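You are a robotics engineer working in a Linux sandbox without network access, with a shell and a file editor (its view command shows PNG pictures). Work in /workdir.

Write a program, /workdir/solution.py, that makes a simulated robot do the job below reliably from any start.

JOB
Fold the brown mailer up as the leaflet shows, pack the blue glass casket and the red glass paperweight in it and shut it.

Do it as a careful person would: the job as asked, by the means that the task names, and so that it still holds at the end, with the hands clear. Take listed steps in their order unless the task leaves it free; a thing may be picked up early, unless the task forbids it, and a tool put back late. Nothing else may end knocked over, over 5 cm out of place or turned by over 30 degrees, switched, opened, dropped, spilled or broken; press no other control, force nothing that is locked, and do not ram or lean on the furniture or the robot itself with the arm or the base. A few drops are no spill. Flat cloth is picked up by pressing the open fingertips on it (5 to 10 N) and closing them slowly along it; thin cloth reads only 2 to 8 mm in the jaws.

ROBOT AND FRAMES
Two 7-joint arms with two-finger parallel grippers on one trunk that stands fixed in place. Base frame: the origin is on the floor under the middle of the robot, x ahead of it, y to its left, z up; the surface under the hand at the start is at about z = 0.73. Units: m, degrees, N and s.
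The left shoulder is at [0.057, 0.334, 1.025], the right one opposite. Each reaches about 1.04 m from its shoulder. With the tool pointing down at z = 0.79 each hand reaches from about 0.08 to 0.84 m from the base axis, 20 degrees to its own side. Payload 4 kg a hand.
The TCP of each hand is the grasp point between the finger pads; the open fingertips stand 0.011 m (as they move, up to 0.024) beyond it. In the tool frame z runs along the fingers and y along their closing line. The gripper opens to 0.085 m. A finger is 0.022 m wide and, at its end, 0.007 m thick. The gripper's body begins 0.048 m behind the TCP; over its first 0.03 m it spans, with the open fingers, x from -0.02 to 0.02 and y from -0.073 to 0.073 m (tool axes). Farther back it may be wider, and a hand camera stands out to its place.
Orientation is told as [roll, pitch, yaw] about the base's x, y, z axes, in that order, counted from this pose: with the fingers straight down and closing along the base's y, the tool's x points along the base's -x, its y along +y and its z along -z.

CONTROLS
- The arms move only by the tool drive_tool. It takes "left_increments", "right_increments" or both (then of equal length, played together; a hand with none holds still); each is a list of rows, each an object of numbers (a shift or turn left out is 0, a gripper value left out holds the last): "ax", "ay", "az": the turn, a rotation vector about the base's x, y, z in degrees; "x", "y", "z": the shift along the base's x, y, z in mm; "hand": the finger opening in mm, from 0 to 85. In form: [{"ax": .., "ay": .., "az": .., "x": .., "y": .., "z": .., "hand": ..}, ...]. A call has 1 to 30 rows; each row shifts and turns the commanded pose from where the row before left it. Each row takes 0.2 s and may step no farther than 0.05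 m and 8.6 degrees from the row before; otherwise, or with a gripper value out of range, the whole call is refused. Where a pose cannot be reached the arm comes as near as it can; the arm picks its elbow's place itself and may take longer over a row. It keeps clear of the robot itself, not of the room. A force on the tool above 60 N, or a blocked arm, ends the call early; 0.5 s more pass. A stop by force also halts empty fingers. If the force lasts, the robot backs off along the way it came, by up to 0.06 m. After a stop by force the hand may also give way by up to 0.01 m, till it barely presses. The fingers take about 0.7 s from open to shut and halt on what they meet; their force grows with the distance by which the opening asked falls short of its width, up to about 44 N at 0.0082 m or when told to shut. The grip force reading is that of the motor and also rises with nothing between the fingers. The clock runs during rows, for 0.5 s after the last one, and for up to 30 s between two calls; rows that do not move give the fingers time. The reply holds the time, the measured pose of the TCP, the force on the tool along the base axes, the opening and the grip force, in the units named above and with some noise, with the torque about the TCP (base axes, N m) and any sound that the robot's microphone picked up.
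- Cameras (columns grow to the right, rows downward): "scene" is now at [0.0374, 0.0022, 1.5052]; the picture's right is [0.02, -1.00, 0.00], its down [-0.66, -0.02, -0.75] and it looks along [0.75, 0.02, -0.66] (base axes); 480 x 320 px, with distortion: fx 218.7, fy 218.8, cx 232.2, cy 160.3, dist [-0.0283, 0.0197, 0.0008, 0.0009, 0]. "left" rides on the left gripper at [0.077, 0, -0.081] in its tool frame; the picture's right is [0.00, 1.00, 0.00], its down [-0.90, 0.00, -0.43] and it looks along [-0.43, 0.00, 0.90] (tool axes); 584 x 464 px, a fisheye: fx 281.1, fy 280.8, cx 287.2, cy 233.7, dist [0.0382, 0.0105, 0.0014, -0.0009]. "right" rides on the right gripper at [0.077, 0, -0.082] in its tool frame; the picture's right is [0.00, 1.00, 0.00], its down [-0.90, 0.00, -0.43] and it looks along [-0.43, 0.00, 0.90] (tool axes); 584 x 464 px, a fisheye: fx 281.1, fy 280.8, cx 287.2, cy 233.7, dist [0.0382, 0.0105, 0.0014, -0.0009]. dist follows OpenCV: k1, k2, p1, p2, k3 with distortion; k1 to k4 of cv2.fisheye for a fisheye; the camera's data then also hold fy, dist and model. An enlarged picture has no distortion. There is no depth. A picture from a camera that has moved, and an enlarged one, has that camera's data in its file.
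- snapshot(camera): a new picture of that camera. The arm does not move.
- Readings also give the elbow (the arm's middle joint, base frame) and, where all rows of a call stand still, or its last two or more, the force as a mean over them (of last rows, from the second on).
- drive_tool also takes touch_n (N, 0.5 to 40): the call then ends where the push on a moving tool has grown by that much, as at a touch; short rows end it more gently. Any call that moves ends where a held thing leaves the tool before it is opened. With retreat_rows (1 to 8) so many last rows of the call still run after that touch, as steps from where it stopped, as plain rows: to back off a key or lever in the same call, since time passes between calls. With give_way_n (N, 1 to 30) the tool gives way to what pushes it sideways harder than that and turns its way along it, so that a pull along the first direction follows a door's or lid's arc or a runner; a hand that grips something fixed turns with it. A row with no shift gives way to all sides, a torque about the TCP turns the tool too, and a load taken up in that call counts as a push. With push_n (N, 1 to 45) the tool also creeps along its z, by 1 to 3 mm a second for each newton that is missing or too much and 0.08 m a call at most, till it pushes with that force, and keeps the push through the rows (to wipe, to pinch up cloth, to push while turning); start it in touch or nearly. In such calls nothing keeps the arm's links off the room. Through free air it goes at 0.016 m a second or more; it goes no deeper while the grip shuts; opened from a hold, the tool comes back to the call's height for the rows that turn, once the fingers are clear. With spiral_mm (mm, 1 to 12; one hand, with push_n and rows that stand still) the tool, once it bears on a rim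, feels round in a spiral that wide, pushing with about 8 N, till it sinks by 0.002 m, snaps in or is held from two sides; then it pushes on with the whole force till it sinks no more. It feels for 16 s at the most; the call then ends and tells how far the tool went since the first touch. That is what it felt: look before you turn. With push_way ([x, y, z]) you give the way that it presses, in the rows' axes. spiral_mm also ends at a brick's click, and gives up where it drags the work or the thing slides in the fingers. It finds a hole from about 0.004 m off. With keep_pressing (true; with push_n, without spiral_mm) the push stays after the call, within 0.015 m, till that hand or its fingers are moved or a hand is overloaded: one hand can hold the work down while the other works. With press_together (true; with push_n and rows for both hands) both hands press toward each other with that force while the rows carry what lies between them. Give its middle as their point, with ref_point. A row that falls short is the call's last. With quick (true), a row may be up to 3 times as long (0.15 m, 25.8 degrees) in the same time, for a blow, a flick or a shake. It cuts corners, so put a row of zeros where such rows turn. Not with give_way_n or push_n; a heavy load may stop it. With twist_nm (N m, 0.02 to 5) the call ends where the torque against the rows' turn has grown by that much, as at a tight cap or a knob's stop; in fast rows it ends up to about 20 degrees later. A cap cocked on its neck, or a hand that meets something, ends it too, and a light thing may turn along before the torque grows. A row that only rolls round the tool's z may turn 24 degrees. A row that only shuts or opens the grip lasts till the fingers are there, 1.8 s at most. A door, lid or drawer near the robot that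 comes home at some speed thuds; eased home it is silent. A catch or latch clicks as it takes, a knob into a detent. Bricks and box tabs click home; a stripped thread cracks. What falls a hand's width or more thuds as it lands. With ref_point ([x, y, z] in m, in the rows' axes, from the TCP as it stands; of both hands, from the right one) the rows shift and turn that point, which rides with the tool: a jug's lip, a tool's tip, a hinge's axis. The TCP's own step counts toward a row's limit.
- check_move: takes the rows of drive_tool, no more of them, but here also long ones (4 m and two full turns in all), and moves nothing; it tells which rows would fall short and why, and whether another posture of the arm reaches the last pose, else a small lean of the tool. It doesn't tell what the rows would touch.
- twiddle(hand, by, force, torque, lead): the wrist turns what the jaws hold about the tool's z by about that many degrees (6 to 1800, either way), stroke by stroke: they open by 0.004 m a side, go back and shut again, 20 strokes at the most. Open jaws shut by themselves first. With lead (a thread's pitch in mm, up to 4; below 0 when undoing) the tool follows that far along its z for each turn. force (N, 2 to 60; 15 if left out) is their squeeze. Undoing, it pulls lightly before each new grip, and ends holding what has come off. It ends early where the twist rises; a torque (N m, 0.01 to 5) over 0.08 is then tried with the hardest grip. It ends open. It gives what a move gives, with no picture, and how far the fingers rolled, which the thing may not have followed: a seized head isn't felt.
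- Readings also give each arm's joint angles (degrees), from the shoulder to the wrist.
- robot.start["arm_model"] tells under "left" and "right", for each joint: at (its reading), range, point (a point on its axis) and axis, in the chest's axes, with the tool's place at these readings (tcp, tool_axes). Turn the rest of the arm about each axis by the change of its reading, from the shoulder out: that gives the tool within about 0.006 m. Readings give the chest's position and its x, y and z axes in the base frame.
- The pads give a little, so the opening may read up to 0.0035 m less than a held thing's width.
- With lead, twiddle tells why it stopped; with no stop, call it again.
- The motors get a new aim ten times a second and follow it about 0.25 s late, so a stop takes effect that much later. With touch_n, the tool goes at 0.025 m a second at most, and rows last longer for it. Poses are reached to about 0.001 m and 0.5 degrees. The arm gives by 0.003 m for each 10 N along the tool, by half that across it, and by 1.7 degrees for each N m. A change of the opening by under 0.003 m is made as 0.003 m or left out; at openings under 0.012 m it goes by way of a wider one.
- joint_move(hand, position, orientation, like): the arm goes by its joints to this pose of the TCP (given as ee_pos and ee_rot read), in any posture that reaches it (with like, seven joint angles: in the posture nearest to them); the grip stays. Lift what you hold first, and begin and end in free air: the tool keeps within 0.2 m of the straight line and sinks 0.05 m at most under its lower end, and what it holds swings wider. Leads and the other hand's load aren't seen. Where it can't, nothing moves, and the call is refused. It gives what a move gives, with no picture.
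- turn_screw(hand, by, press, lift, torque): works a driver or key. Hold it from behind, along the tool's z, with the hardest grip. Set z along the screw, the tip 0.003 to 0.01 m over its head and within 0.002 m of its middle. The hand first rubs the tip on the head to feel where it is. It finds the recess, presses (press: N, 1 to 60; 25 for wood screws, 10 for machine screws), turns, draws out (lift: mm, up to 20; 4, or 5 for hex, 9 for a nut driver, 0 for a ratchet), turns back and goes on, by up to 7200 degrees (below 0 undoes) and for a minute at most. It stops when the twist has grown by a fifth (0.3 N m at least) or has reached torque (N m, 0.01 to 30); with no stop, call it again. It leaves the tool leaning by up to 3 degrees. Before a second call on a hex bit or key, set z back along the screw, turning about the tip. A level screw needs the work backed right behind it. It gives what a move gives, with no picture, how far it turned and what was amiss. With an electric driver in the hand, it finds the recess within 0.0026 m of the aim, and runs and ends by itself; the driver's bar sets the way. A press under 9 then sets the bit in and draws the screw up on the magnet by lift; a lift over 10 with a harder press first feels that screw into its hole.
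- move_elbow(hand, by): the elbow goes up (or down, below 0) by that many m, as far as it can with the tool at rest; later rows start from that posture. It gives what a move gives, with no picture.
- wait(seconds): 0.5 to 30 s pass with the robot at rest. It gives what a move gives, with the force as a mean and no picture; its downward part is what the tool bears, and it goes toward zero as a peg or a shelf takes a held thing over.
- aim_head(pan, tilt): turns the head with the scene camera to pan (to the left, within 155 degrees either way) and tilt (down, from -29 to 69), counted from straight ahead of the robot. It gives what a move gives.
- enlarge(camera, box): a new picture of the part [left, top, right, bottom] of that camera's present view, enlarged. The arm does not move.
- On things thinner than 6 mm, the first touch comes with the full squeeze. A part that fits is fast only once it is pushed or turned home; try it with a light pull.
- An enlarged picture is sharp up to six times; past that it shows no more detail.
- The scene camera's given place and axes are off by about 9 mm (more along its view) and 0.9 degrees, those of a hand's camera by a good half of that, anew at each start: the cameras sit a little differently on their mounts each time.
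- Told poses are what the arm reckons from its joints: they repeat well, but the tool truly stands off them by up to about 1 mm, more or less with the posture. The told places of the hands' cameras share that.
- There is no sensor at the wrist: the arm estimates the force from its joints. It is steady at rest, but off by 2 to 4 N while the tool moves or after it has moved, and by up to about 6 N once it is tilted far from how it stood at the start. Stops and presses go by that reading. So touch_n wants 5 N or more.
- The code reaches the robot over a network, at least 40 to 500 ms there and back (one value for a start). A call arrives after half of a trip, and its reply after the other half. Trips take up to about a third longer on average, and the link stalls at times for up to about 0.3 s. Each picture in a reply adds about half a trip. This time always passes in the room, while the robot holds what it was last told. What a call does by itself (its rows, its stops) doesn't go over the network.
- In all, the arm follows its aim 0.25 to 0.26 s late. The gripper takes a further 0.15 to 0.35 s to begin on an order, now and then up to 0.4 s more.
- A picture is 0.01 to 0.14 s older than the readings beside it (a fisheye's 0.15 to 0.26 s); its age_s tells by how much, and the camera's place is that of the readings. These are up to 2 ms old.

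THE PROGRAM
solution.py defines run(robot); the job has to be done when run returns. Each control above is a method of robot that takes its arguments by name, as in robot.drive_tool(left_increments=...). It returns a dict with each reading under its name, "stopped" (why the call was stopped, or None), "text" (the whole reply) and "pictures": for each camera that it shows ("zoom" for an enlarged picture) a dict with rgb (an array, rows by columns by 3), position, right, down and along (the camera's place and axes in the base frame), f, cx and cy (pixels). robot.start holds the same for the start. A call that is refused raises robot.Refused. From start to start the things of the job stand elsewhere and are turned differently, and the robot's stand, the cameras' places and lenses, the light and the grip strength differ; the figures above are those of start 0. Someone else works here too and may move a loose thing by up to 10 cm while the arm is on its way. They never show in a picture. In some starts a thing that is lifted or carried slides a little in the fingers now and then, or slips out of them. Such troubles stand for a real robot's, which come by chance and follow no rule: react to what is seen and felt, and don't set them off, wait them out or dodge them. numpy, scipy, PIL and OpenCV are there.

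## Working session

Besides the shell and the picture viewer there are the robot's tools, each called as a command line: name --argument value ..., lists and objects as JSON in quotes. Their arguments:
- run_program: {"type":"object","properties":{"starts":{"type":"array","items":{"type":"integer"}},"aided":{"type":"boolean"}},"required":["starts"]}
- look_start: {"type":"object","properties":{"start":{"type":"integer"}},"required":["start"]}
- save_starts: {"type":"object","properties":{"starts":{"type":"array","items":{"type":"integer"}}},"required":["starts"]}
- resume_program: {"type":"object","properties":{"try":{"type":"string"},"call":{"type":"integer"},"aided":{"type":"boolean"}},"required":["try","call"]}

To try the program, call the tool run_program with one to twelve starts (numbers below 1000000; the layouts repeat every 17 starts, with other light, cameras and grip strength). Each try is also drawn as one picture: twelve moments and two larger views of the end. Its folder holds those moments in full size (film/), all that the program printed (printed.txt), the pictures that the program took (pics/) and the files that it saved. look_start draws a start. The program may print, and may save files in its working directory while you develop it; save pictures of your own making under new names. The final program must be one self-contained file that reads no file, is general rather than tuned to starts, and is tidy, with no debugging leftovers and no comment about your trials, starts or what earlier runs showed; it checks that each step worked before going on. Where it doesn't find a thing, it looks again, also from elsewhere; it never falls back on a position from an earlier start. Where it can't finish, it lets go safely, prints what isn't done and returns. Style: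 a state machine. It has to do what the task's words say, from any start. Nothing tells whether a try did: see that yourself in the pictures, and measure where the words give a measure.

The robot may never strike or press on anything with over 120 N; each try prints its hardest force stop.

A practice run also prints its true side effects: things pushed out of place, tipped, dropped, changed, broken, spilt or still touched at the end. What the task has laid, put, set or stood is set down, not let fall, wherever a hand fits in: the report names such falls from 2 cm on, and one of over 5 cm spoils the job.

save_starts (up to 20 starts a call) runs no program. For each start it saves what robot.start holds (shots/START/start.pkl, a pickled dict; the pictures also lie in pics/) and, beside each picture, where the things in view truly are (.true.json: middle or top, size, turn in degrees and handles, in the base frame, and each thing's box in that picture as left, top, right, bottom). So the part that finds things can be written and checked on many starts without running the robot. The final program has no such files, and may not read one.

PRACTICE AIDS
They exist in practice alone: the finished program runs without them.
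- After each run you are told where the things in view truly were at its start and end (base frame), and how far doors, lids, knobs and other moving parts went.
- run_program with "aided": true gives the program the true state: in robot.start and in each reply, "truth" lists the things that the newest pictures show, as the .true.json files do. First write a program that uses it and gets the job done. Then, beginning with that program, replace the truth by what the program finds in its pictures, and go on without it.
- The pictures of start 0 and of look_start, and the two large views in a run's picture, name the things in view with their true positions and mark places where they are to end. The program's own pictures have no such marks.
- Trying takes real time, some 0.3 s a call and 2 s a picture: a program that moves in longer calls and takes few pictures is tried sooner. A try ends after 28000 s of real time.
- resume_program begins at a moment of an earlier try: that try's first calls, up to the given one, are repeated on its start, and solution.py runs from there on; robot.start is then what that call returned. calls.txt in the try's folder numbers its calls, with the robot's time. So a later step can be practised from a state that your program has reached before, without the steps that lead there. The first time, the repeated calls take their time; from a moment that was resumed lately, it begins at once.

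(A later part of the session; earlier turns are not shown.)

```bash
cd /workdir; cat src/f_job.py
```

```text
# ---------------------------------------------------------------- the job

class Job:
    """The steps of the job, each with the check that follows it."""

    def __init__(self, robot):
        self.rig = Rig(robot)
        self.eyes = Eyes(self.rig)
        self.layout = None
        self.holder = None
        self.taken_from = None
        self.repeats = 0

    # -- moves that several steps share

    def hold(self, side, at, axes, brace, opening=0, height=130, via=(0, 0)):
        """Pin a panel to the table with one hand, leaning a little against the push that is to come."""
        rig = self.rig
        spot = Pose(np.r_[at, corner_drop(axes)], axes, opening)
        if self.holder is None:
            self.approach(side, spot.moved(*via, height))
            rig.move(side, [spot.moved(*via, height), spot.moved(*np.multiply(via, .3), 70), spot.moved(0, 0, 30),
                            spot.moved(0, 0, 6)], 45)
            self.holder = side
            rig.press(side, 26, 8)
        rig.press(side, 26, 6, (rig.force(side)[:2] - brace) / 1.3)
        require(rig.pose(side).tip[2] < spot.tip[2] + 9, "the holding hand did not come down on the panel")

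    def unhold(self):
        rig, side, self.holder = self.rig, self.holder, None
        rig.stop_pressing(side)
        rig.move(side, [rig.pose(side).backed(100)], 45)
        self.step_aside(side)

    def step_aside(self, side):
        axes = mirrored(side, leaning(0, 10, [1, 0, 0]))
        self.rig.fly(side, Pose(np.array([side * 240, -50, 160.0]), axes, self.rig.asked[side]))

    def approach(self, side, pose, *loose):
        """Go to a pose near the mailer and look once more from there, also at the named folds."""
        rig = self.rig
        for _ in range(3):
            rig.fly(side, pose)
            before = rig.frame.place
            self.eyes.settle(self.eyes.views(side), loose)
            rig.sync(side)
            if np.linalg.norm((rig.frame.place - before) * [1, 1, 2]) < 20:
                return
            require(self.holder is None, "the mailer is not under the holding hand")
        raise Setback("the mailer keeps moving")

    def view_from_left_hand(self):
        """A picture straight down into the mailer; the hand then leaves the head's view free."""
        rig = self.rig
        above = Pose(np.array([-20, -70, 215.0]), leaning(-90, 10, [0, 1, 0]), rig.asked[LEFT])
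        rig.rise(LEFT, 215)
        rig.fly(LEFT, above)
        view = self.eyes.hand_view(LEFT)
        rig.fly(LEFT, above.moved(-280, 0, 0))
        return view

    def inspect(self, spans):
        return self.eyes.measure([self.view_from_left_hand(), self.eyes.close_up()], spans)

    def pry(self, side, flap, bite=9):
        """Get under a flap's edge in two rounds and lift it to 45 degrees."""
        rig, length, bite = self.rig, flap.length, bite + 2 * self.repeats
        self.approach(side, flap.nose(length + 10, 130, 10))
        rig.move(side, [flap.nose(length + 10, 20, 10), flap.nose(length + 10, -1, 10)], 40)
        rig.move(side, [flap.nose(length - 1, -1, 10)]
                 + [flap.at(angle, bite, 0, 10) for angle in (0, 2, 5, 9, 14, 20, 27, 35)], 8)
        rig.move(side, [flap.nose(length + 8, length * .55, 10), flap.nose(length + 8, 0)], 15)
        rig.move(side, [flap.nose(length - 2, 0)] + [flap.at(angle, 6, 10) for angle in (9, 14, 20, 27, 35, 45)], 8)

    def grab_wall(self, side):
        pose = wall_pinch(side, 36)
        self.approach(side, pose.backed(110))
        self.rig.move(side, [pose.backed(40), pose] + [pose.opened(0)] * 5, 25)
        require(4 < self.rig.width(side) < 14, "the side wall is not between the fingers")

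    def release_wall(self, side):
        pose = wall_pinch(side, 36)
        self.rig.move(side, [pose] * 4 + [pose.backed(60), pose.backed(90).moved(side * 50, 0, 0)], 35)
        self.step_aside(side)

    def withdraw(self):
        """Set down what is carried, let go of the card and take both hands away, the holding one last."""
        rig = self.rig

        def let_go(side):
            if side == self.holder:
                self.holder = None
                rig.stop_pressing(side)
            elif side == RIGHT and self.taken_from is not None:
                self.put_back()
            elif rig.width(side) > rig.asked[side] + 2:
                rig.move(side, [rig.pose(side).opened(min(85, rig.width(side) + 22))] * 4)

        def back_off(side):
            if rig.pose(side).tip[2] < 190:
                rig.move(side, [rig.pose(side).backed(80)], 25)

        def go_home(side):
            rig.rise(side)
            rig.home(side)

        for side in sorted(HAND, key=lambda side: side == self.holder):
            for action in (let_go, back_off, go_home):
                try:
                    rig.sync(side)
                    action(side)
                except Setback as setback:
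                    print(f"while withdrawing: {setback}")

    # -- finding the blank and laying it square

    def survey(self):
        for side in HAND:
            self.rig.home(side)
        self.layout = None
        self.eyes.calibrate()
        self.layout = Layout(self.eyes.overview(), self.rig.frame)

    def check_survey(self):
        require(self.layout is not None, "the flat mailer has not been measured")

    def lay_square(self):
        """Push the blank toward a good place with a fingertip in each of two opposite notches of its outline."""
        rig, start = self.rig, self.rig.frame.place
        if self.layout.suits(start):
            return
        way = self.layout.way(start)

        def stroke(corner):
            """How many places of the way the hands can serve from these notches, and how nearly abreast."""
            slants = [abs(wrap(np.degrees(np.arctan2(*(about_z(yaw) @ [148 * corner[0], 69 * corner[1], 0])[:2]))))
                      for _, _, yaw in way]
            count = int(np.argmax(np.r_[slants, 180] > 68))
            return count, -max(slants[:count], default=0)

        corner = np.array(max(((u, v) for u in (-1, 1) for v in (-1, 1)), key=stroke))
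        count = stroke(corner)[0]
        middle = way[count // 2]

        def cage(side, place, height):
            outward = np.degrees(np.arctan2(*(middle[:2] - SHOULDER[side][:2])[::-1]))
            tip, axes = corner_cage(place, -side * corner, side, 90 * round((outward - middle[2]) / 90))
            return Pose(rig.frame.from_world(tip + UP * height), rig.frame.axes.T @ axes)

        rig.fly_both({side: cage(side, start, 130) for side in HAND})
        self.eyes.track(LEFT, RIGHT)
        shift = rig.frame.place - start
        if np.linalg.norm(shift * [1, 1, 3]) < 25:
            way = [place + shift * (1 - i / len(way)) for i, place in enumerate(way[:count])]
            rig.sync(*HAND)
            rig.move_both({side: [cage(side, way[0], z) for z in (40, 12)] for side in HAND}, 40)
            rig.sync(*HAND)
            rig.move_both({side: [cage(side, place, 0) for place in way] for side in HAND}, 10)
            rig.move_both({side: [cage(side, way[-1], z) for z in (10, 30, 200)] for side in HAND}, 45)
            rig.frame = Frame(*way[-1])
        for side in HAND:
            rig.home(side)

    def check_square(self):
        self.eyes.track()
        require(self.layout.suits(self.rig.frame.place), "the blank does not yet lie square within reach")

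    # -- front and back walls

    def lift_wing(self):
        """Stand the lid's left wing up a little, as a handle for raising the back wall."""
        rig, flap = self.rig, Flap((-77, 190), (-1, 0), 58, 1)
        self.hold(RIGHT, (25, 188), leaning(-40, 28, [.6, .8, 0]), (4, 0))
        self.pry(LEFT, flap)
        rig.move(LEFT, [flap.at(55, 5, 10), flap.at(62, 4, 11)], 8)
        rig.wait(4)
        rig.move(LEFT, [flap.at(50, 2, 10), flap.at(35, -4, 5), flap.nose(70, 70), flap.nose(150, 130)], 20)
        self.eyes.angles["wingL"] = 34
        self.unhold()

    def check_wing_up(self):
        wing = self.inspect({"wingL": (0, 60)})["wingL"]
        require(self.layout.suits(self.rig.frame.place, 50), "the blank has been moved", "lay the blank square")
        require(wing > 23, "the lid's wing stayed down")

    def raise_back(self):
        rig, angles = self.rig, self.eyes.angles
        back, wing = angles.get("back", 0), angles["wingL"]

        def swing(angle):
            return wing_pinch(angle, np.interp(angle, [25, 95], [wing, wing - 10]), 33, 0)

        self.hold(RIGHT, (5, -15), leaning(-45, 27, [-.5, -1, 0]), (0, -2), height=90)
        self.approach(LEFT, wing_pinch(back, 35, 110, 34).moved(0, 0, 30))
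        rig.move(LEFT, [wing_pinch(back, wing, out, opening) for out, opening in ((75, 34), (50, 34), (35, 22))], 15)
        rig.move(LEFT, [swing(back)] * 5)
        require(rig.width(LEFT) > 1, "the lid's wing is not between the fingers")
        rig.move(LEFT, [swing(angle) for angle in np.linspace(back, 96, 20)], 15)
        rig.wait(3)
        rig.move(LEFT, [swing(angle) for angle in (85, 75, 65, 54)] + [swing(54).opened(34)] * 4
                 + [swing(52).opened(34).backed(57)])
        self.eyes.angles.update(back=45, wingL=wing - 4)
        self.step_aside(LEFT)
        self.unhold()

    def check_back_up(self):
        angles = self.inspect({"back": (0, 80), "wingL": (0, 60)})
        require(angles["back"] > 38, "the back wall stayed down", None if angles["wingL"] > 20 else "lift a wing")

    def raise_front(self):
        rig, flap = self.rig, Flap((-42, -56.5), (0, -1), 68, -1)
        self.hold(RIGHT, (18, 16), leaning(-15, 25, [0, 1, 0]), (0, 6), height=110, via=(70, -30))
        self.pry(LEFT, flap, 13)
        rig.move(LEFT, [flap.at(55, 5, 10), flap.at(65, 5, 11), flap.at(77, 5, 13), flap.at(90, 0, 16)], 8)
        rig.wait(2)
        rig.move(LEFT, [flap.at(75, 0, 16), flap.at(55, 0, 14), flap.nose(55, 100),
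                        flap.nose(55, 130).moved(-170, 0, 0)], 25)
        self.eyes.angles["front"], self.holder = 46, None
        rig.stop_pressing(RIGHT)
        rig.move(RIGHT, [rig.pose(RIGHT)._replace(tip=np.array(tip)) for tip in ((60, 0, 110), (250, -20, 150))], 40)

    def check_front_up(self):
        require(self.inspect({"front": (0, 80)})["front"] > 38, "the front wall stayed down")

    def hold_right_flap(self, brace):
        self.hold(RIGHT, (165, 0), leaning(0, 25, [1, 0, 0]), brace, opening=66, height=110)

    def set_back(self):
        """Bend the back wall far over, so that it springs back to upright."""
        rig, start = self.rig, behind_back_wall(36)
        self.hold_right_flap((0, -2))
        self.approach(LEFT, start.moved(-120, -10, 50))
        rig.move(LEFT, [start.moved(-110, 0, 25), start.moved(-60, 0, 0), start, behind_back_wall(50)], 25)
        rig.move(LEFT, [behind_back_wall(angle) for angle in np.linspace(55, 160 + 4 * self.repeats, 22)], 15)
        rig.wait(6)
        rig.move(LEFT, [behind_back_wall(angle) for angle in (135, 120, 105, 90, 75)])
        rig.move(LEFT, [behind_back_wall(75).moved(-110, 5, 30)], 40)
        self.eyes.angles.update({"back": 87, "back earL": -13, "back earR": -13})

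    def check_back_set(self):
        angles = self.eyes.measure(self.eyes.views(LEFT), {"back": (40, 110), "wingL": (0, 50)})
        require(angles["back"] > 81, "the back wall does not stand")

    def flatten_wing(self):
        rig = self.rig
        self.hold_right_flap((0, -2))
        self.approach(LEFT, wing_pinch(87, 32, 100, 44), "back", "wingL")
        back, wing = self.eyes.angles["back"], self.eyes.angles["wingL"]
        rig.move(LEFT, [wing_pinch(back, wing, out, 44) for out in (60, 35)] + [wing_pinch(back, wing, 35, 0)] * 5, 15)
        rig.move(LEFT, [wing_pinch(back, angle, 35, 0) for angle in np.linspace(wing, -10 - 4 * self.repeats, 5)], 8)
        rig.wait(4)
        flat = wing_pinch(back, 0, 35, 34)
        rig.move(LEFT, [flat.opened(0)] + [flat] * 4 + [flat.backed(55)])
        self.eyes.angles["wingL"] = 2
        self.step_aside(LEFT)

    def check_wing_flat(self):
        require(self.inspect({"wingL": (-20, 50)})["wingL"] < 14, "the lid's wing is still bent")

    def set_front(self):
        rig, flap = self.rig, Flap((30, -56.5), (0, -1), 68, -1)

        def over(angle):
            return flap.at(angle, 0, 16, np.interp(angle, [90, 140], [0, -16]))

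        self.hold_right_flap((0, 2))
        self.approach(LEFT, flap.nose(70, 130).moved(-100, 0, 0))
        rig.move(LEFT, [flap.nose(70, 110), flap.nose(66, 30)], 40)
        rig.move(LEFT, [over(angle) for angle in (66, 78, 90, 96, 108, 120, 135, 147, 158 + 4 * self.repeats)], 10)
        rig.wait(6)
        rig.move(LEFT, [over(angle) for angle in (135, 120, 105, 90, 75)] + [flap.nose(35, 90)], 12)
        self.eyes.angles.update({"front": 87, "front earL": -13, "front earR": -13})
        self.unhold()

    def check_front_set(self):
        require(self.inspect({"front": (40, 110)})["front"] > 81, "the front wall does not stand")

    # -- ears and side walls

    def hold_inside(self, side, brace):
        self.hold(side, (0, -4), mirrored(side, leaning(-2, 25, [*cos_sin(-15), 0])), brace, via=(side * 10, -8))

    def fold_ears(self, side):
        rig = self.rig
        self.hold_inside(-side, (-side * 2, 0))
        for end in (BACK, FRONT):
            start = behind_ear(side, end, -22).moved(0, end * 8, 0)
            self.approach(side, start.moved(side * 55, 0, 70))
            rig.move(side, [start.moved(side * 45, 0, 15), start, behind_ear(side, end, -15)], 30)
            rig.move(side, [behind_ear(side, end, angle) for angle in range(0, 151, 15)], 10)
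            rig.wait(4)
            clear = behind_ear(side, end, 90).moved(side * 18, 0, 0)
            rig.move(side, [behind_ear(side, end, angle) for angle in (135, 120, 105, 90)]
                     + [clear, clear.moved(side * 75, 0, 20)], 25)
            self.eyes.angles.update({ear(side, end): 85, WALL[end]: 80})
        self.step_aside(side)
        self.unhold()

    def check_ears(self, side):
        ears = [ear(side, end) for end in WALL]
        angles = self.inspect({**dict.fromkeys(ears, (-19, 85)), "front": (64, 96), "back": (64, 96)})
        require(min(angles[name] for name in ears) > 55, "an ear still stands out")

    def square_walls(self):
        """Push the front and back walls upright again, as folding the ears drags them outward."""
        rig = self.rig
        self.hold_inside(LEFT, (0, 0))
        for end in (FRONT, BACK):
            start = behind_wall(end, 66)
            self.approach(RIGHT, start.moved(90, 0, 30))
            rig.move(RIGHT, [start.moved(50, 0, 0), start], 30)
            rig.move(RIGHT, [behind_wall(end, angle) for angle in (80, 88, 94, 94 + 3 * self.repeats)], 5)
            rig.wait(2)
            rig.move(RIGHT, [behind_wall(end, 80), start, start.moved(50, 0, 0), start.moved(90, 0, 30)])
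            self.eyes.angles[WALL[end]] = 87
        self.step_aside(RIGHT)
< truncated lines 318-333 >
... (-side * 4, 0))
        self.pry(side, Flap((side * 160, 0), (side, 0), 69, 1))
        stages = [(5, 48, 12, 0), (15, 50, 14, 0), (27, 50, 16, 0), (40, 48, 18, 3), (52, 50, 18, 8),
                  (65, 52, 18, 12), (78, 55, 18, 16), (91, 58, 18, 20), (91, 68, 18, 20)]
        rig.move(side, [under_side(side, *stage) for stage in stages], 10)
        rig.wait(3)
        back = [under_side(side, *stage) for stage in stages[:4:-1] + [(45, 35, 18, 12)]]
        rig.move(side, back + [back[-1].moved(side * 40, 0, 30)])
        self.eyes.angles.update(side_folds(side, 49, 11, 23))

    def check_side_up(self, side):
        require(self.side_bends(side)[0] > 38, "the side wall stayed down")

    def crease_top(self, side):
        """Break the crease between the outer wall and its top, which the inner wall cannot lever over."""
        rig = self.rig
        self.hold_inside(-side, (-side * 4, 0))
        self.approach(side, on_ridge(side, 52, 10, 60, -30))
        rig.move(side, [on_ridge(side, *stage) for stage in ((52, 10, 60, -6), (70, 10, 58, 0), (90, 12, 55, 0))], 8)
        stiffness = 1 if side == RIGHT else 1.3
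        for top, lean, depth in ((30, 45, 7), (50, 30, 11), (75, 10, 14), (95, -7, 17)):
            rig.move(side, [on_ridge(side, 90, top, lean, (depth + 2 * self.repeats) / stiffness)] * 2, 4, turn=4)
        rig.wait(4)
        pose = on_ridge(side, 90, 90, -4, 0)
        rig.move(side, [pose, pose.moved(side * 8, 0, 25), pose.moved(side * 35, 0, 75)], 15)
        self.eyes.angles.update(side_folds(side, 52, 53, 24))
        rig.clicks = 0

    def check_crease(self, side):
        require(self.side_bends(side)[1] > 58, "the side wall's top is not creased")

    def roll_in(self, side):
        """Take the side between the open fingers and close them, which rolls the inner wall down inside."""
        rig = self.rig
        self.hold_inside(-side, (-side * 4, 0))
        start = astride_side(side, 50, 38, 15, 45, 30, 64).moved(side * 8, 0, 0)
        self.approach(side, start.moved(side * 25, 0, 20))
        path = [astride_side(side, *folds, 45, 30, 64).moved(side * 4, 0, 0)
                for folds in ((60, 48, 22), (70, 52, 25), (80, 56, 28))]
        rig.move(side, [start] + path + [astride_side(side, 90, 60, 30, 45, 30, 64)], 10)
        stages = [(70, 35, 43, 25), (78, 42, 42, 20), (85, 50, 42, 15), (90, 58, 42, 10), (90, 68, 42, 6),
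                  (85, 80, 38, 3), (80, 92, 33, 1), (80, 99, 30, 0)]
        for group in (stages[:3], stages[3:5], stages[5:]):
            rig.move(side, [astride_side(side, 90, *stage) for stage in group for _ in range(3)], 6)
        shut = astride_side(side, 90, 90, 90, 28, 0).opened(0)
        for lift in (0, 4, 8):
            rig.move(side, [shut.moved(0, 0, lift)] * 5, 6)
            if rig.width(side) < 11.5:
                break
        shut = shut.moved(0, 0, -10)
        rig.move(side, [shut] * 2, 4)
        rig.move(side, [shut.opened(14)] * 4)
        rig.move(side, [shut.opened(26)] * 4 + [shut.opened(26).backed(70)])
        self.eyes.angles.update(side_folds(side, 90, 92, 88))
        self.seat_tabs(side)
        rig.move(side, [rig.pose(side).moved(side * 90, 10, 90)], 40)
        rig.home(side)
        self.unhold()

    def seat_tabs(self, side):
        """Press on the rolled wall's top until its tabs click into the base."""
        rig = self.rig
        ridge = Pose(np.array([side * 83, 4, 72.0]), about_u(22) @ about_v(-side * 5) @ tool_axes(DOWN, [0, 1, 0]))
        rig.move(side, [ridge.moved(0, 0, 30)] * 4)
        for force in (24, 32):
            rig.move(side, [ridge.moved(0, 0, 12)], 15)
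            rig.sync(side)
            rig.move(side, [ridge.moved(0, 0, -.6 * force)] * 2, 3, touch_n=force)
            rig.move(side, [ridge.moved(0, 0, 30)], 10)
            rig.sync(side)
            if rig.clicks >= 2:
                break

    def check_side_home(self, side):
        outer = "outer" + SUFFIX[side]
        if self.inspect({outer: (42, 90)})[outer] < 82:
            self.eyes.angles.update(side_folds(side, self.eyes.angles[outer], 58, 60))
            raise Setback("the side wall sprang open")
        require(self.rig.clicks >= 2, "the inner wall's tabs did not click home")
        self.eyes.angles.update({**side_folds(side, 90, 92, 88), **{ear(side, end): 90 for end in WALL}})

    # -- packing

    def draw_near(self):
        """Slide the box to where both arms reach it well."""
        rig = self.rig
        self.eyes.angles.update(ERECTED)
        self.grab_wall(RIGHT)
        rig.frame = Frame(*self.layout.packing_place())
        rig.move(RIGHT, [wall_pinch(RIGHT, 0)], 12, turn=3)
        self.release_wall(RIGHT)

    def check_near(self):
        self.inspect({})
        off = (self.rig.frame.place - self.layout.packing_place()) * [1, 1, 3]
        require(np.linalg.norm(off) < 25, "the box did not slide along")

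    def pick_up(self, thing):
        """Take the thing across its width. Gives how far the hand leans about the fingers' closing line."""
        rig = self.rig
        top, yaw = self.eyes.locate_thing(thing)
        tip = top - UP * (thing.height - 10)

        def grip(yaw):
            needed = reaching(RIGHT, tip + UP * 60) @ about_z(yaw)[:, 1]
            lean = float(np.clip(np.degrees(np.arcsin(needed)), 8, 25))
            axes = about_z(yaw) @ about_u(lean) @ tool_axes(DOWN, [0, -1, 0])
            tcp = tip - axes[:, 2] * tip_length(thing.width)
            joints = rig.arms[RIGHT].solve(HOME_JOINTS[RIGHT], tcp + UP * 60, axes)
            short = np.linalg.norm(rig.arms[RIGHT].forward(joints)[0] - tcp - UP * 60)
            return abs(wrap(joints[6])) + 20 * short, lean, rig.pose_of(tcp, axes, thing.width)

        _, lean, pose = min(grip(yaw), grip(yaw + 180), key=lambda choice: choice[0])
        rig.fly(RIGHT, pose.opened(85).moved(0, 0, 60))
        score, seen, _ = fit_thing(self.eyes.hand_view(RIGHT), thing, top)
        require(score > .08 and np.linalg.norm(seen - top) < 6, f"the {thing.name} has moved")
        rig.sync(RIGHT)
        rig.move(RIGHT, [pose.opened(85).moved(0, 0, 30)], 25)
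        blocked = rig.move(RIGHT, [pose.opened(85).moved(0, 0, 2)], 10, touch_n=10)
        require(not blocked, f"the fingers do not pass beside the {thing.name}")
        rig.move(RIGHT, [pose.opened(thing.width + 6)] * 3 + [pose.opened(thing.width - 12)] * 4)
        require(abs(rig.width(RIGHT) - thing.width) < 6, f"the {thing.name} is not between the fingers")
        self.taken_from = thing, pose.opened(thing.width - 12)
        return lean

    def still_holding(self):
        return abs(self.rig.width(RIGHT) - self.taken_from[0].width) < 6

    def set_down(self, pose):
        """Lower the carried thing until it stands, and open the fingers just clear of it."""
        rig, thing = self.rig, self.taken_from[0]
        rig.move(RIGHT, [pose.moved(0, 0, 4), pose.moved(0, 0, -1)], 8, carrying=True, touch_n=8)
        self.taken_from = None
        rig.sync(RIGHT)
        free = rig.pose(RIGHT).opened(thing.width + 6)
        rig.move(RIGHT, [free] * 5)
        rig.move(RIGHT, [free.backed(30), free.backed(100)], 25)

    def put_back(self):
        rig, pose = self.rig, self.taken_from[1]
        if self.still_holding():
            rig.rise(RIGHT, 130)
            rig.fly(RIGHT, pose.moved(0, 0, 100), carrying=True)
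            rig.move(RIGHT, [pose.moved(0, 0, 25)], carrying=True)
            self.set_down(pose)
        self.taken_from = None

    def pack(self, thing):
        """Carry the thing low to the box and set it down inside, tilted so that the hand clears the side wall."""
        rig, side = self.rig, np.sign(thing.berth)
        lean = self.pick_up(thing)
        held, tipped = self.taken_from[1], about_v(-side * thing.tilt)
        half = side * thing.width / 2
        goal = Pose(np.array([thing.berth - half, 4, 3.5]) + tipped @ [half, 0, 10],
                    tipped @ about_u(lean) @ tool_axes(DOWN, [0, -1, 0]), held.opening)

        def carry(*tips):
            rig.sync(RIGHT)
            rig.move(RIGHT, [goal._replace(tip=np.array(tip)) for tip in tips], 30, carrying=True)
            require(self.still_holding(), f"the {thing.name} slipped out")

        rig.move(RIGHT, [held.moved(0, 0, 45)], 15, carrying=True)
        rig.fly(RIGHT, goal._replace(tip=np.array([185, -40, 70.0])), carrying=True)
        self.eyes.track(RIGHT)
        carry((160, -35, 108), (60, -25, 108), goal.backed(95).tip)
        carry(goal.backed(36).tip)
        self.set_down(goal)
        rig.move(RIGHT, [rig.pose(RIGHT)._replace(tip=np.array([230, -70, 150.0]))], 35)

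    def check_packed(self, thing):
        view = self.view_from_left_hand()
        self.eyes.settle([view, self.eyes.close_up()])
        frame = self.rig.frame
        berth = np.array([thing.berth, 4, CARD_THICKNESS + thing.height])
        score, top, yaw = fit_thing(view, thing, frame.to_world(berth))
        off, askew = frame.from_world(top) - berth, abs(wrap(2 * (yaw - frame.place[2]))) / 2
        require(score > .05 and abs(off[:2]).max() < 16 and askew < 20, f"the {thing.name} is not in its place")

    # -- the lid

    def fold_tuck(self):
        rig = self.rig
        rig.rise(RIGHT, 150)
        rig.fly(RIGHT, Pose(np.array([280, 0, 260.0]), leaning(0, 30, [0, 1, 0])))
        self.grab_wall(LEFT)
        start = self.eyes.angles.get("tuck", 0)
        self.approach(RIGHT, tuck_pinch(start, 40).backed(110))
        rig.move(RIGHT, [tuck_pinch(start, 40).backed(40), tuck_pinch(start, 40)] + [tuck_pinch(start, 0)] * 5, 25)
        rig.move(RIGHT, [tuck_pinch(angle, 0) for angle in np.linspace(start, 98, 20)])
        rig.wait(3)
        rig.move(RIGHT, [tuck_pinch(angle, 0) for angle in (88, 78, 68, 60)] + [tuck_pinch(60, 34)] * 4
                 + [tuck_pinch(60, 34).backed(70)])
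        self.eyes.angles["tuck"] = 55
        self.release_wall(LEFT)

    def check_tuck(self):
        require(self.eyes.measure(self.eyes.views(RIGHT), {"tuck": (0, 90)})["tuck"] > 40, "the tuck is not folded")

    def fold_wing(self, side):
        rig, start = self.rig, behind_wing(side, -5).moved(0, 10, 0)
        self.grab_wall(-side)
        self.approach(side, start.moved(side * 70, 0, 20))
        rig.move(side, [start], 30)
        rig.move(side, [behind_wing(side, angle) for angle in np.linspace(0, 156 + 4 * self.repeats, 17)], 10)
        rig.wait(4)
        clear = behind_wing(side, 90).moved(side * 18, 0, 0)
        rig.move(side, [behind_wing(side, angle) for angle in (135, 120, 105, 90)]
                 + [clear, clear.moved(side * 75, 0, 20)], 25)
        self.eyes.angles["wing" + SUFFIX[side]] = 90
        self.release_wall(-side)
        self.step_aside(side)

    def check_wing_in(self, side):
        wing = "wing" + SUFFIX[side]
        require(self.inspect({wing: (0, 104)})[wing] > 80, "the lid's wing still stands out")

    def shut_lid(self):
        """Hold the tuck in with one finger and lead the lid down with the other."""
        rig = self.rig
        self.grab_wall(RIGHT)
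        start = astride_lid(0, 55, 45, 0, 70).moved(0, 8, 0)
        rig.rise(LEFT, 280)
        self.approach(LEFT, start.moved(0, 0, 50))
        rig.move(LEFT, [start] + [astride_lid(0, tuck, out, 0, opening) for tuck, out, opening in (
            (70, 45, 66), (85, 44, 62), (100, 42, 52), (108, 42, None))], 8)
        rig.move(LEFT, [astride_lid(lid, 108, 40) for lid in (4, 8, 12)], 5)
        self.release_wall(RIGHT)
        rig.move(LEFT, [astride_lid(lid, 109, 40, (lid - 20) * .6) for lid in range(20, 46, 5)], 5)
        rig.move(LEFT, [astride_lid(lid, 111, out, lean) for lid, out, lean in (
            (50, 38, 17), (55, 37, 19), (60, 35, 20), (64, 33, 20), (68, 31, 20), (73, 28, 20))], 5)
        rig.move(LEFT, [on_lid(73, 8, 48)] * 3 + [on_lid(73)] * 3, 5)
        rig.move(LEFT, [on_lid(lid) for lid in (76, 80, 85, 90, 93, 96)], 5)
        rig.wait(5)
        rig.move(LEFT, [on_lid(90).moved(0, 0, 60)], 8)
        self.eyes.angles.update(lid=90, tuck=90)

    def check_shut(self):
        require(self.inspect({"lid": (2, 94)})["lid"] > 85, "the lid did not stay shut")


# ---------------------------------------------------------------- the state machine

State = namedtuple("State", "step check subject tries", defaults=[(), 4])
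STATES = {
    "find the mailer": State(Job.survey, Job.check_survey),
    "lay the blank square": State(Job.lay_square, Job.check_square, tries=9),
    "lift a wing": State(Job.lift_wing, Job.check_wing_up),
    "raise the back wall": State(Job.raise_back, Job.check_back_up),
    "raise the front wall": State(Job.raise_front, Job.check_front_up),
    "set the back wall": State(Job.set_back, Job.check_back_set),
    "flatten the wing": State(Job.flatten_wing, Job.check_wing_flat),
    "set the front wall": State(Job.set_front, Job.check_front_set),
    "fold the left ears": State(Job.fold_ears, Job.check_ears, (LEFT,)),
    "fold the right ears": State(Job.fold_ears, Job.check_ears, (RIGHT,)),
    "square the walls": State(Job.square_walls, Job.check_walls),
    "lift the right side": State(Job.lift_side, Job.check_side_up, (RIGHT,)),
    "crease the right side": State(Job.crease_top, Job.check_crease, (RIGHT,)),
    "roll the right side in": State(Job.roll_in, Job.check_side_home, (RIGHT,)),
    "lift the left side": State(Job.lift_side, Job.check_side_up, (LEFT,)),
    "crease the left side": State(Job.crease_top, Job.check_crease, (LEFT,)),
    "roll the left side in": State(Job.roll_in, Job.check_side_home, (LEFT,)),
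    "draw the box near": State(Job.draw_near, Job.check_near),
    "pack the casket": State(Job.pack, Job.check_packed, (CASKET,), 7),
    "pack the paperweight": State(Job.pack, Job.check_packed, (PAPERWEIGHT,), 7),
    "fold the tuck": State(Job.fold_tuck, Job.check_tuck),
    "fold the right wing": State(Job.fold_wing, Job.check_wing_in, (RIGHT,)),
    "fold the left wing": State(Job.fold_wing, Job.check_wing_in, (LEFT,)),
    "shut the lid": State(Job.shut_lid, Job.check_shut),
}


def attempt(job, name, action):
    """Do a state's step or its check. Gives the setback, if there was one, once the hands are withdrawn."""
    try:
        action(job, *STATES[name].subject)
    except Setback as setback:
        print(f"{name}: {setback}")
        job.withdraw()
        return setback
    return None


def run(robot):
    job, names, entered = Job(robot), list(STATES), Counter()
    following = dict(zip(names, names[1:]))
    name = names[0]
    while name and entered[name] < STATES[name].tries:
        job.repeats = entered[name]
        entered[name] += 1
        attempt(job, name, STATES[name].step)
        setback = attempt(job, name, STATES[name].check)
        name = (setback.back_to or name) if setback else following.get(name)
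    job.withdraw()
    print("Not done: " + ", ".join(names[names.index(name):]) if name else "The mailer is folded, packed and shut.")
```

```bash
cd /workdir; sed -n 315,336p src/f_job.py; cat src/a_base.py src/b_view.py
```

```text
            rig.move(RIGHT, [behind_wall(end, 80), start, start.moved(50, 0, 0), start.moved(90, 0, 30)])
            self.eyes.angles[WALL[end]] = 87
        self.step_aside(RIGHT)
        self.unhold()

    def check_walls(self):
        angles = self.inspect({"front": (64, 96), "back": (64, 96)})
        require(min(angles["front"], angles["back"]) > 82, "a wall leans outward")

    def side_bends(self, side):
        """Measure how far a side's outer wall is up and how far its inner wall is bent from that."""
        outer, top, inner = side_folds(side, 0, 0, 0)
        angles = self.eyes.measure(self.eyes.views(side), {outer: (0, 92), top: (-20, 120)})
        return angles[outer], angles[top] + angles.get(inner, 0)

    def lift_side(self, side):
        """Raise a side flap until its outer wall stands, starting the creases of the wall's top."""
        rig = self.rig
        self.hold_inside(-side, (-side * 4, 0))
        self.pry(side, Flap((side * 160, 0), (side, 0), 69, 1))
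        stages = [(5, 48, 12, 0), (15, 50, 14, 0), (27, 50, 16, 0), (40, 48, 18, 3), (52, 50, 18, 8),
                  (65, 52, 18, 12), (78, 55, 18, 16), (91, 58, 18, 20), (91, 68, 18, 20)]
"""Fold a flat mailer into a box, pack two glass things in it and shut it.

Lengths are in mm and angles in degrees. The mailer's frame has its origin on the table under the middle
of the base panel, u toward the right side wall, v toward the lid and z up.
"""
import re
from collections import Counter, namedtuple

import cv2
import numpy as np
from scipy.optimize import least_squares
from scipy.spatial.transform import Rotation

TABLE_Z = 730.0
UP, DOWN = np.array([0, 0, 1.0]), np.array([0, 0, -1.0])
LEFT, RIGHT = -1, 1
FRONT, BACK = -1, 1
HAND = {LEFT: "left", RIGHT: "right"}
SUFFIX = {LEFT: "L", RIGHT: "R"}


class Setback(Exception):
    """A step did not go as it should. It may name an earlier state to go back to."""

    def __init__(self, reason, back_to=None):
        super().__init__(reason)
        self.back_to = back_to


def require(condition, reason, back_to=None):
    if not condition:
        raise Setback(reason, back_to)


# ---------------------------------------------------------------- geometry

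def cos_sin(angle):
    return np.cos(np.radians(angle)), np.sin(np.radians(angle))


def wrap(angle):
    return (angle + 180) % 360 - 180


def unit(vector):
    vector = np.asarray(vector, float)
    return vector / (np.linalg.norm(vector, axis=-1, keepdims=True) + 1e-12)


def turned(vector):
    """Rotation matrix of a rotation vector given in degrees."""
    return cv2.Rodrigues(np.radians(np.asarray(vector, float)))[0]


def about_u(angle):
    return turned([angle, 0, 0])


def about_v(angle):
    return turned([0, angle, 0])


def about_z(angle):
    return turned([0, 0, angle])


def spaced(outline, gap):
    """Points along a closed outline, at most gap apart, and the direction of the outline at each."""
    points, ways = [], []
    for a, b in zip(outline, np.roll(outline, -1, 0)):
        count = int(np.ceil(np.linalg.norm(b - a) / gap))
        points += [a + (b - a) * (i + .5) / count for i in range(count)]
        ways += [unit(b - a)] * count
    return np.array(points), np.array(ways)


class Frame:
    """A place and a heading on the table."""

    def __init__(self, x, y, yaw):
        self.place = np.array([x, y, yaw], float)
        self.origin = np.array([x, y, TABLE_Z])
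        self.axes = about_z(yaw)

    def to_world(self, points):
        return np.asarray(points, float) @ self.axes.T + self.origin

    def from_world(self, points):
        return (np.asarray(points, float) - self.origin) @ self.axes


# ---------------------------------------------------------------- the mailer

CARD_THICKNESS = 3.0


class Panel:
    """A panel of the flat blank, hinged to its parent at a point and lying away from it in a direction."""

    def __init__(self, parent, hinge, away, outline):
        self.parent, self.away = parent, away
        self.hinge = np.r_[hinge, CARD_THICKNESS / 2]
        outline = np.array(outline, float)
        if cv2.contourArea(outline.astype(np.float32), oriented=True) < 0:
            outline = outline[::-1]
        self.corners = np.c_[outline, np.full(len(outline), CARD_THICKNESS / 2)]
        self.rim, self.along = spaced(self.corners, 6)
        self.outward = np.cross(self.along, UP)


def cut_panels():
    def symmetric(half):
        return half + [(-u, v) for u, v in half[::-1]]

    panels = {
        "base": Panel(None, (0, 0), None, symmetric([(88.3, -56.5), (88.3, 56.5)])),
        "front": Panel("base", (0, -56.5), (0, -1),
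                       symmetric([(3, -114), (9, -118), (11, -124.5), (85, -124.5), (85, -56.5)])),
        "back": Panel("base", (0, 56.5), (0, 1), symmetric([(85, 56.5), (85, 124.6)])),
        "lid": Panel("back", (0, 124.6), (0, 1), symmetric([(77, 124.6), (77, 234.4)])),
        "tuck": Panel("lid", (0, 234.4), (0, 1),
                      symmetric([(72, 234.4), (72, 273), (69, 284), (61, 292), (50, 295)])),
    }
    lug = [(85, 58.8), (133, 58.8), (137, 63), (137, 106), (113, 120), (85, 121.5)]
    wing = [(77, 127), (89, 127.5), (100, 131), (113, 141), (125, 155), (135, 172), (135, 207), (77, 227)]
    outer = [(88.3, -56.5), (96, -58), (156.3, -58), (156.3, 58), (96, 58), (88.3, 56.5)]
    top = [(156.3, -54), (163, -54), (163, 54), (156.3, 54)]
    inner = [(163, 53.5), (229, 51), (229, 41), (231.5, 39), (231.5, 21), (229, 19)]
    inner += [(u, -v) for u, v in inner[::-1]]
    for side, x in SUFFIX.items():
        for name, parent, hinge, outline in (
                ("back ear", "back", 85, lug), ("front ear", "front", 85, [(u, -v) for u, v in lug]),
                ("wing", "lid", 77, wing), ("outer", "base", 88.3, outer),
                ("top", "outer" + x, 156.3, top), ("inner", "top" + x, 163, inner)):
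            panels[name + x] = Panel(parent, (side * hinge, 0), (side, 0), [(side * u, v) for u, v in outline])
    return panels


PANELS = cut_panels()
WALL = {FRONT: "front", BACK: "back"}


def folded(angles):
    """For each panel, the rotation and shift that take it from the flat blank to its place at these folds."""
    places = {"base": (np.eye(3), np.zeros(3))}
    for name, panel in PANELS.items():
        if panel.parent:
            fold = turned(np.array([panel.away[1], -panel.away[0], 0.0]) * angles.get(name, 0))
            axes, shift = places[panel.parent]
            places[name] = axes @ fold, axes @ (panel.hinge - fold @ panel.hinge) + shift
    return places


def on_panel(name, point, angles):
    """Where a point of the flat panel comes to lie, and the panel's axes there."""
    axes, shift = folded(angles)[name]
    return axes @ np.asarray(point, float) + shift, axes


RIM = np.vstack([panel.rim for panel in PANELS.values()])
RIM_ALONG = np.vstack([panel.along for panel in PANELS.values()])
RIM_OUTWARD = np.vstack([panel.outward for panel in PANELS.values()])
RIM_PANEL = np.concatenate([[i] * len(panel.rim) for i, panel in enumerate(PANELS.values())])


def rim_at(frame, angles, offset=0.0):
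    """The rim points of all panels in the base frame; offset moves them within the flat blank first."""
    axes, shifts = (np.array(x)[RIM_PANEL] for x in zip(*folded(angles).values()))
    return frame.to_world(np.einsum("nij,nj->ni", axes, RIM + offset) + shifts)


# ---------------------------------------------------------------- pictures

class View:
    """A picture with its camera, and where it shows card and where bare table."""

    def __init__(self, camera, picture, mounts):
        self.camera, self.mounts = camera, mounts
        self.position = np.array(picture["position"]) * 1000
        self.axes = np.array([picture["right"], picture["down"], picture["along"]])
        self.focus = np.array([picture["f"], picture.get("fy", picture["f"])])
        self.centre = np.array([picture["cx"], picture["cy"]])
        self.model, self.dist = picture.get("model"), picture.get("dist")
        self.rgb = cv2.GaussianBlur(picture["rgb"].astype(np.float32), (0, 0), .8)
        self.light = np.log(self.rgb + 4)
        red, blue = self.light[..., 0] - self.light[..., 1], self.light[..., 2] - self.light[..., 1]
        self.lit = self.rgb.max(2) > 28
        green = (red < -.09) & (red > -.4) & (blue < .03) & (self.rgb[..., 1] > 40)
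        cast = (np.median(red[green]), np.median(blue[green])) if green.mean() > .02 else (-.18, -.16)
        self.red, self.blue = red - cast[0], blue - cast[1]
        self.table = self.lit & (abs(self.red) < .15) & (abs(self.blue) < .11)
        self.card = self.lit & (self.red > .22) & (self.red < .9) & (self.blue < -.03)
        self.vote = self.card.astype(np.float32) - self.table

    def eye(self):
        """Where the camera stands, allowing for how it sits on its mount."""
        mount = self.mounts[self.camera]
        return self.position - mount[:3] @ turned(mount[3:]) @ self.axes

    def project(self, points):
        """Pixels of points in the base frame."""
        mount = self.mounts[self.camera]
        d = (points - self.position) @ (turned(mount[3:]) @ self.axes).T + mount[:3]
        radius = np.hypot(d[..., 0], d[..., 1]) + 1e-9
        if self.model == "fisheye":
            angle = np.minimum(np.arctan2(radius, d[..., 2]), 1.5)
            xy = d[..., :2] * (angle * np.polyval([*self.dist[::-1], 1], angle ** 2) / radius)[..., None]
        else:
            xy = d[..., :2] / np.maximum(d[..., 2:], radius[..., None] / 2)
            if self.dist is not None:
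                k1, k2, p1, p2, k3 = self.dist
                x, y, r2 = xy[..., 0], xy[..., 1], (xy ** 2).sum(-1)
                skew = np.stack([2 * p1 * x * y + p2 * (r2 + 2 * x * x), p1 * (r2 + 2 * y * y) + 2 * p2 * x * y], -1)
                xy = xy * np.polyval([k3, k2, k1, 1], r2)[..., None] + skew
        return xy * self.focus + self.centre

    @staticmethod
    def sample(image, pixels):
        pixels = pixels.astype(np.float32)
        return cv2.remap(image.astype(np.float32), pixels[..., 0], pixels[..., 1], cv2.INTER_LINEAR)

    def silhouette(self, frame, angles):
        mask = np.zeros(self.card.shape, np.uint8)
        for face in (-1, 1):
            pixels = self.project(rim_at(frame, angles, UP * face * CARD_THICKNESS / 2))
            for i in range(len(PANELS)):
                cv2.fillPoly(mask, [np.round(pixels[RIM_PANEL == i] * 16).astype(np.int32)], 1, shift=4)
        return mask

    def overlap(self, frame, angles):
        """Card less bare table inside the mailer's silhouette, in square mm at the mailer's distance."""
        scale = np.linalg.norm(frame.origin - self.position) / self.focus[0]
        return float(self.vote[self.silhouette(frame, angles) > 0].sum()) * scale ** 2

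    def rim_pixels(self, frame, angles):
        """For each rim point: its pixel, the outward normal there and half the rim's width in pixels."""
        pixels = self.project(rim_at(frame, angles))
        along, outward, across = (self.project(rim_at(frame, angles, way)) - pixels
                                  for way in (RIM_ALONG, RIM_OUTWARD, UP * CARD_THICKNESS / 2))
        normals = unit(along[:, ::-1] * [1, -1])
        normals *= np.where((normals * outward).sum(1) < 0, -1, 1)[:, None]
        return pixels, normals, abs((normals * across).sum(1))

    def edges(self, frame, angles, reach):
        """Match the silhouette to card-against-table edges within reach pixels.

        Gives the matched rim points, their normals, where along these they were seen, and how many other
        points of the silhouette the picture contradicts.
        """
        pixels, normals, half = self.rim_pixels(frame, angles)
        pixels = pixels + normals * half[:, None]
        mask = self.silhouette(frame, angles)
        free = self.sample(mask, pixels[:, None] + normals[:, None] * np.array([2.5, 5])[:, None]).max(1) < .2
        steps = np.arange(-reach - 3, reach + 3.1, .5)
        line = pixels[:, None] + normals[:, None] * steps[:, None]
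        red, card, table = (self.sample(image, line) for image in (self.red - .2, self.card, self.table))
        crossing = (red[:, 6:-7] > 0) & (red[:, 7:-6] <= 0) & (card[:, 2:-11] > .5) & (table[:, 12:-1] > .5)
        best = np.where(crossing, abs(steps[6:-7]), np.inf).argmin(1)
        found = free & crossing.any(1)
        i = np.flatnonzero(found)
        before, after = red[i, best[i] + 6], red[i, best[i] + 7]
        offset = steps[best[i] + 6] + .5 * before / (before - after) - half[i]
        middle = len(steps) // 2
        wrong = free & ~found & ((table[:, middle - 5] > .5) & (table[:, middle] > .5) | (card[:, middle + 6] > .5))
        return i, normals[i], (pixels[i] * normals[i]).sum(1) + offset, int(wrong.sum())


Fit = namedtuple("Fit", "frame angles points share")


def fit_mailer(views, frame, angles, free=(), calibrate=False):
    """Fit the mailer's place, the named folds and, if asked, the cameras' mounts to the pictures' edges.

    Gives the frame, the folds, the number of edge points that agree and their share of all that tell.
    """
    cameras = sorted({view.camera for view in views}) if calibrate else []
    mounts = views[0].mounts
    prior = np.r_[frame.place, [angles.get(name, 0) for name in free], np.zeros(6 * len(cameras))]
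    spread = np.r_[20, 20, 5, [4] * len(free), [6, 6, 6, .6, .6, .6] * len(cameras)]

    def unpack(x):
        mounts.update(zip(cameras, x[3 + len(free):].reshape(-1, 6).copy()))
        return Frame(*x[:3]), {**angles, **dict(zip(free, x[3:]))}

    def misfit(x):
        rim = rim_at(*unpack(x))
        errors = [(view.project(rim[i]) * normals).sum(1) - seen for view, (i, normals, seen, _) in zip(views, matches)]
        return np.concatenate(errors + [(x - prior) / spread])

    x = np.r_[prior[:3 + len(free)], np.ravel([mounts[camera] for camera in cameras])]
    for reach in (18, 12, 8, 5, 3) if calibrate else (9, 5, 3):
        matches = [view.edges(*unpack(x), reach) for view in views]
        x = least_squares(misfit, x, loss="cauchy", f_scale=reach / 4, x_scale=spread, max_nfev=8).x
    errors = misfit(x)[:-len(x)]
    agree = int((abs(errors) < 2).sum())
    return Fit(*unpack(x), agree, agree / (len(errors) + sum(match[3] for match in matches) + 1))


class TableMap:
    """A picture laid out on a level plane, as a grid over the base frame's x and y."""

    def __init__(self, view, cell, height=0.0, corner=(150, -650), size=(1000, 1450)):
        self.view, self.cell, self.corner = view, cell, np.array(corner, float)
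        self.x, self.y = np.mgrid[0:size[0]:cell, 0:size[1]:cell] + self.corner[:, None, None]
        self.pixels = view.project(np.dstack([self.x, self.y, np.full(self.x.shape, TABLE_Z + height)]))

    def of(self, image):
        return self.view.sample(image, self.pixels)


def find_blank(view):
    """The frame at which the flat blank, with bare table around it, best matches the picture."""
    plan, half = TableMap(view, 8), 42
    vote = cv2.copyMakeBorder(plan.of(view.vote), *[half] * 4, cv2.BORDER_CONSTANT)
    results = []
    for yaw in range(-180, 180, 4):
        mask = np.zeros((2 * half + 1,) * 2, np.uint8)
        for panel in PANELS.values():
            cells = (panel.corners @ about_z(yaw).T)[:, 1::-1] / plan.cell + half
            cv2.fillPoly(mask, [np.round(cells * 16).astype(np.int32)], 1, shift=4)
        ring = cv2.dilate(mask, np.ones((7, 7), np.uint8)) - mask
        pattern = (mask / mask.sum() - ring / ring.sum()).astype(np.float32)
        _, score, _, (column, row) = cv2.minMaxLoc(cv2.matchTemplate(vote, pattern, cv2.TM_CCORR))
        results.append((score, plan.x[row, column], plan.y[row, column], yaw))
    score, *place = max(results)
    return Frame(*place) if score > 1 else None
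```

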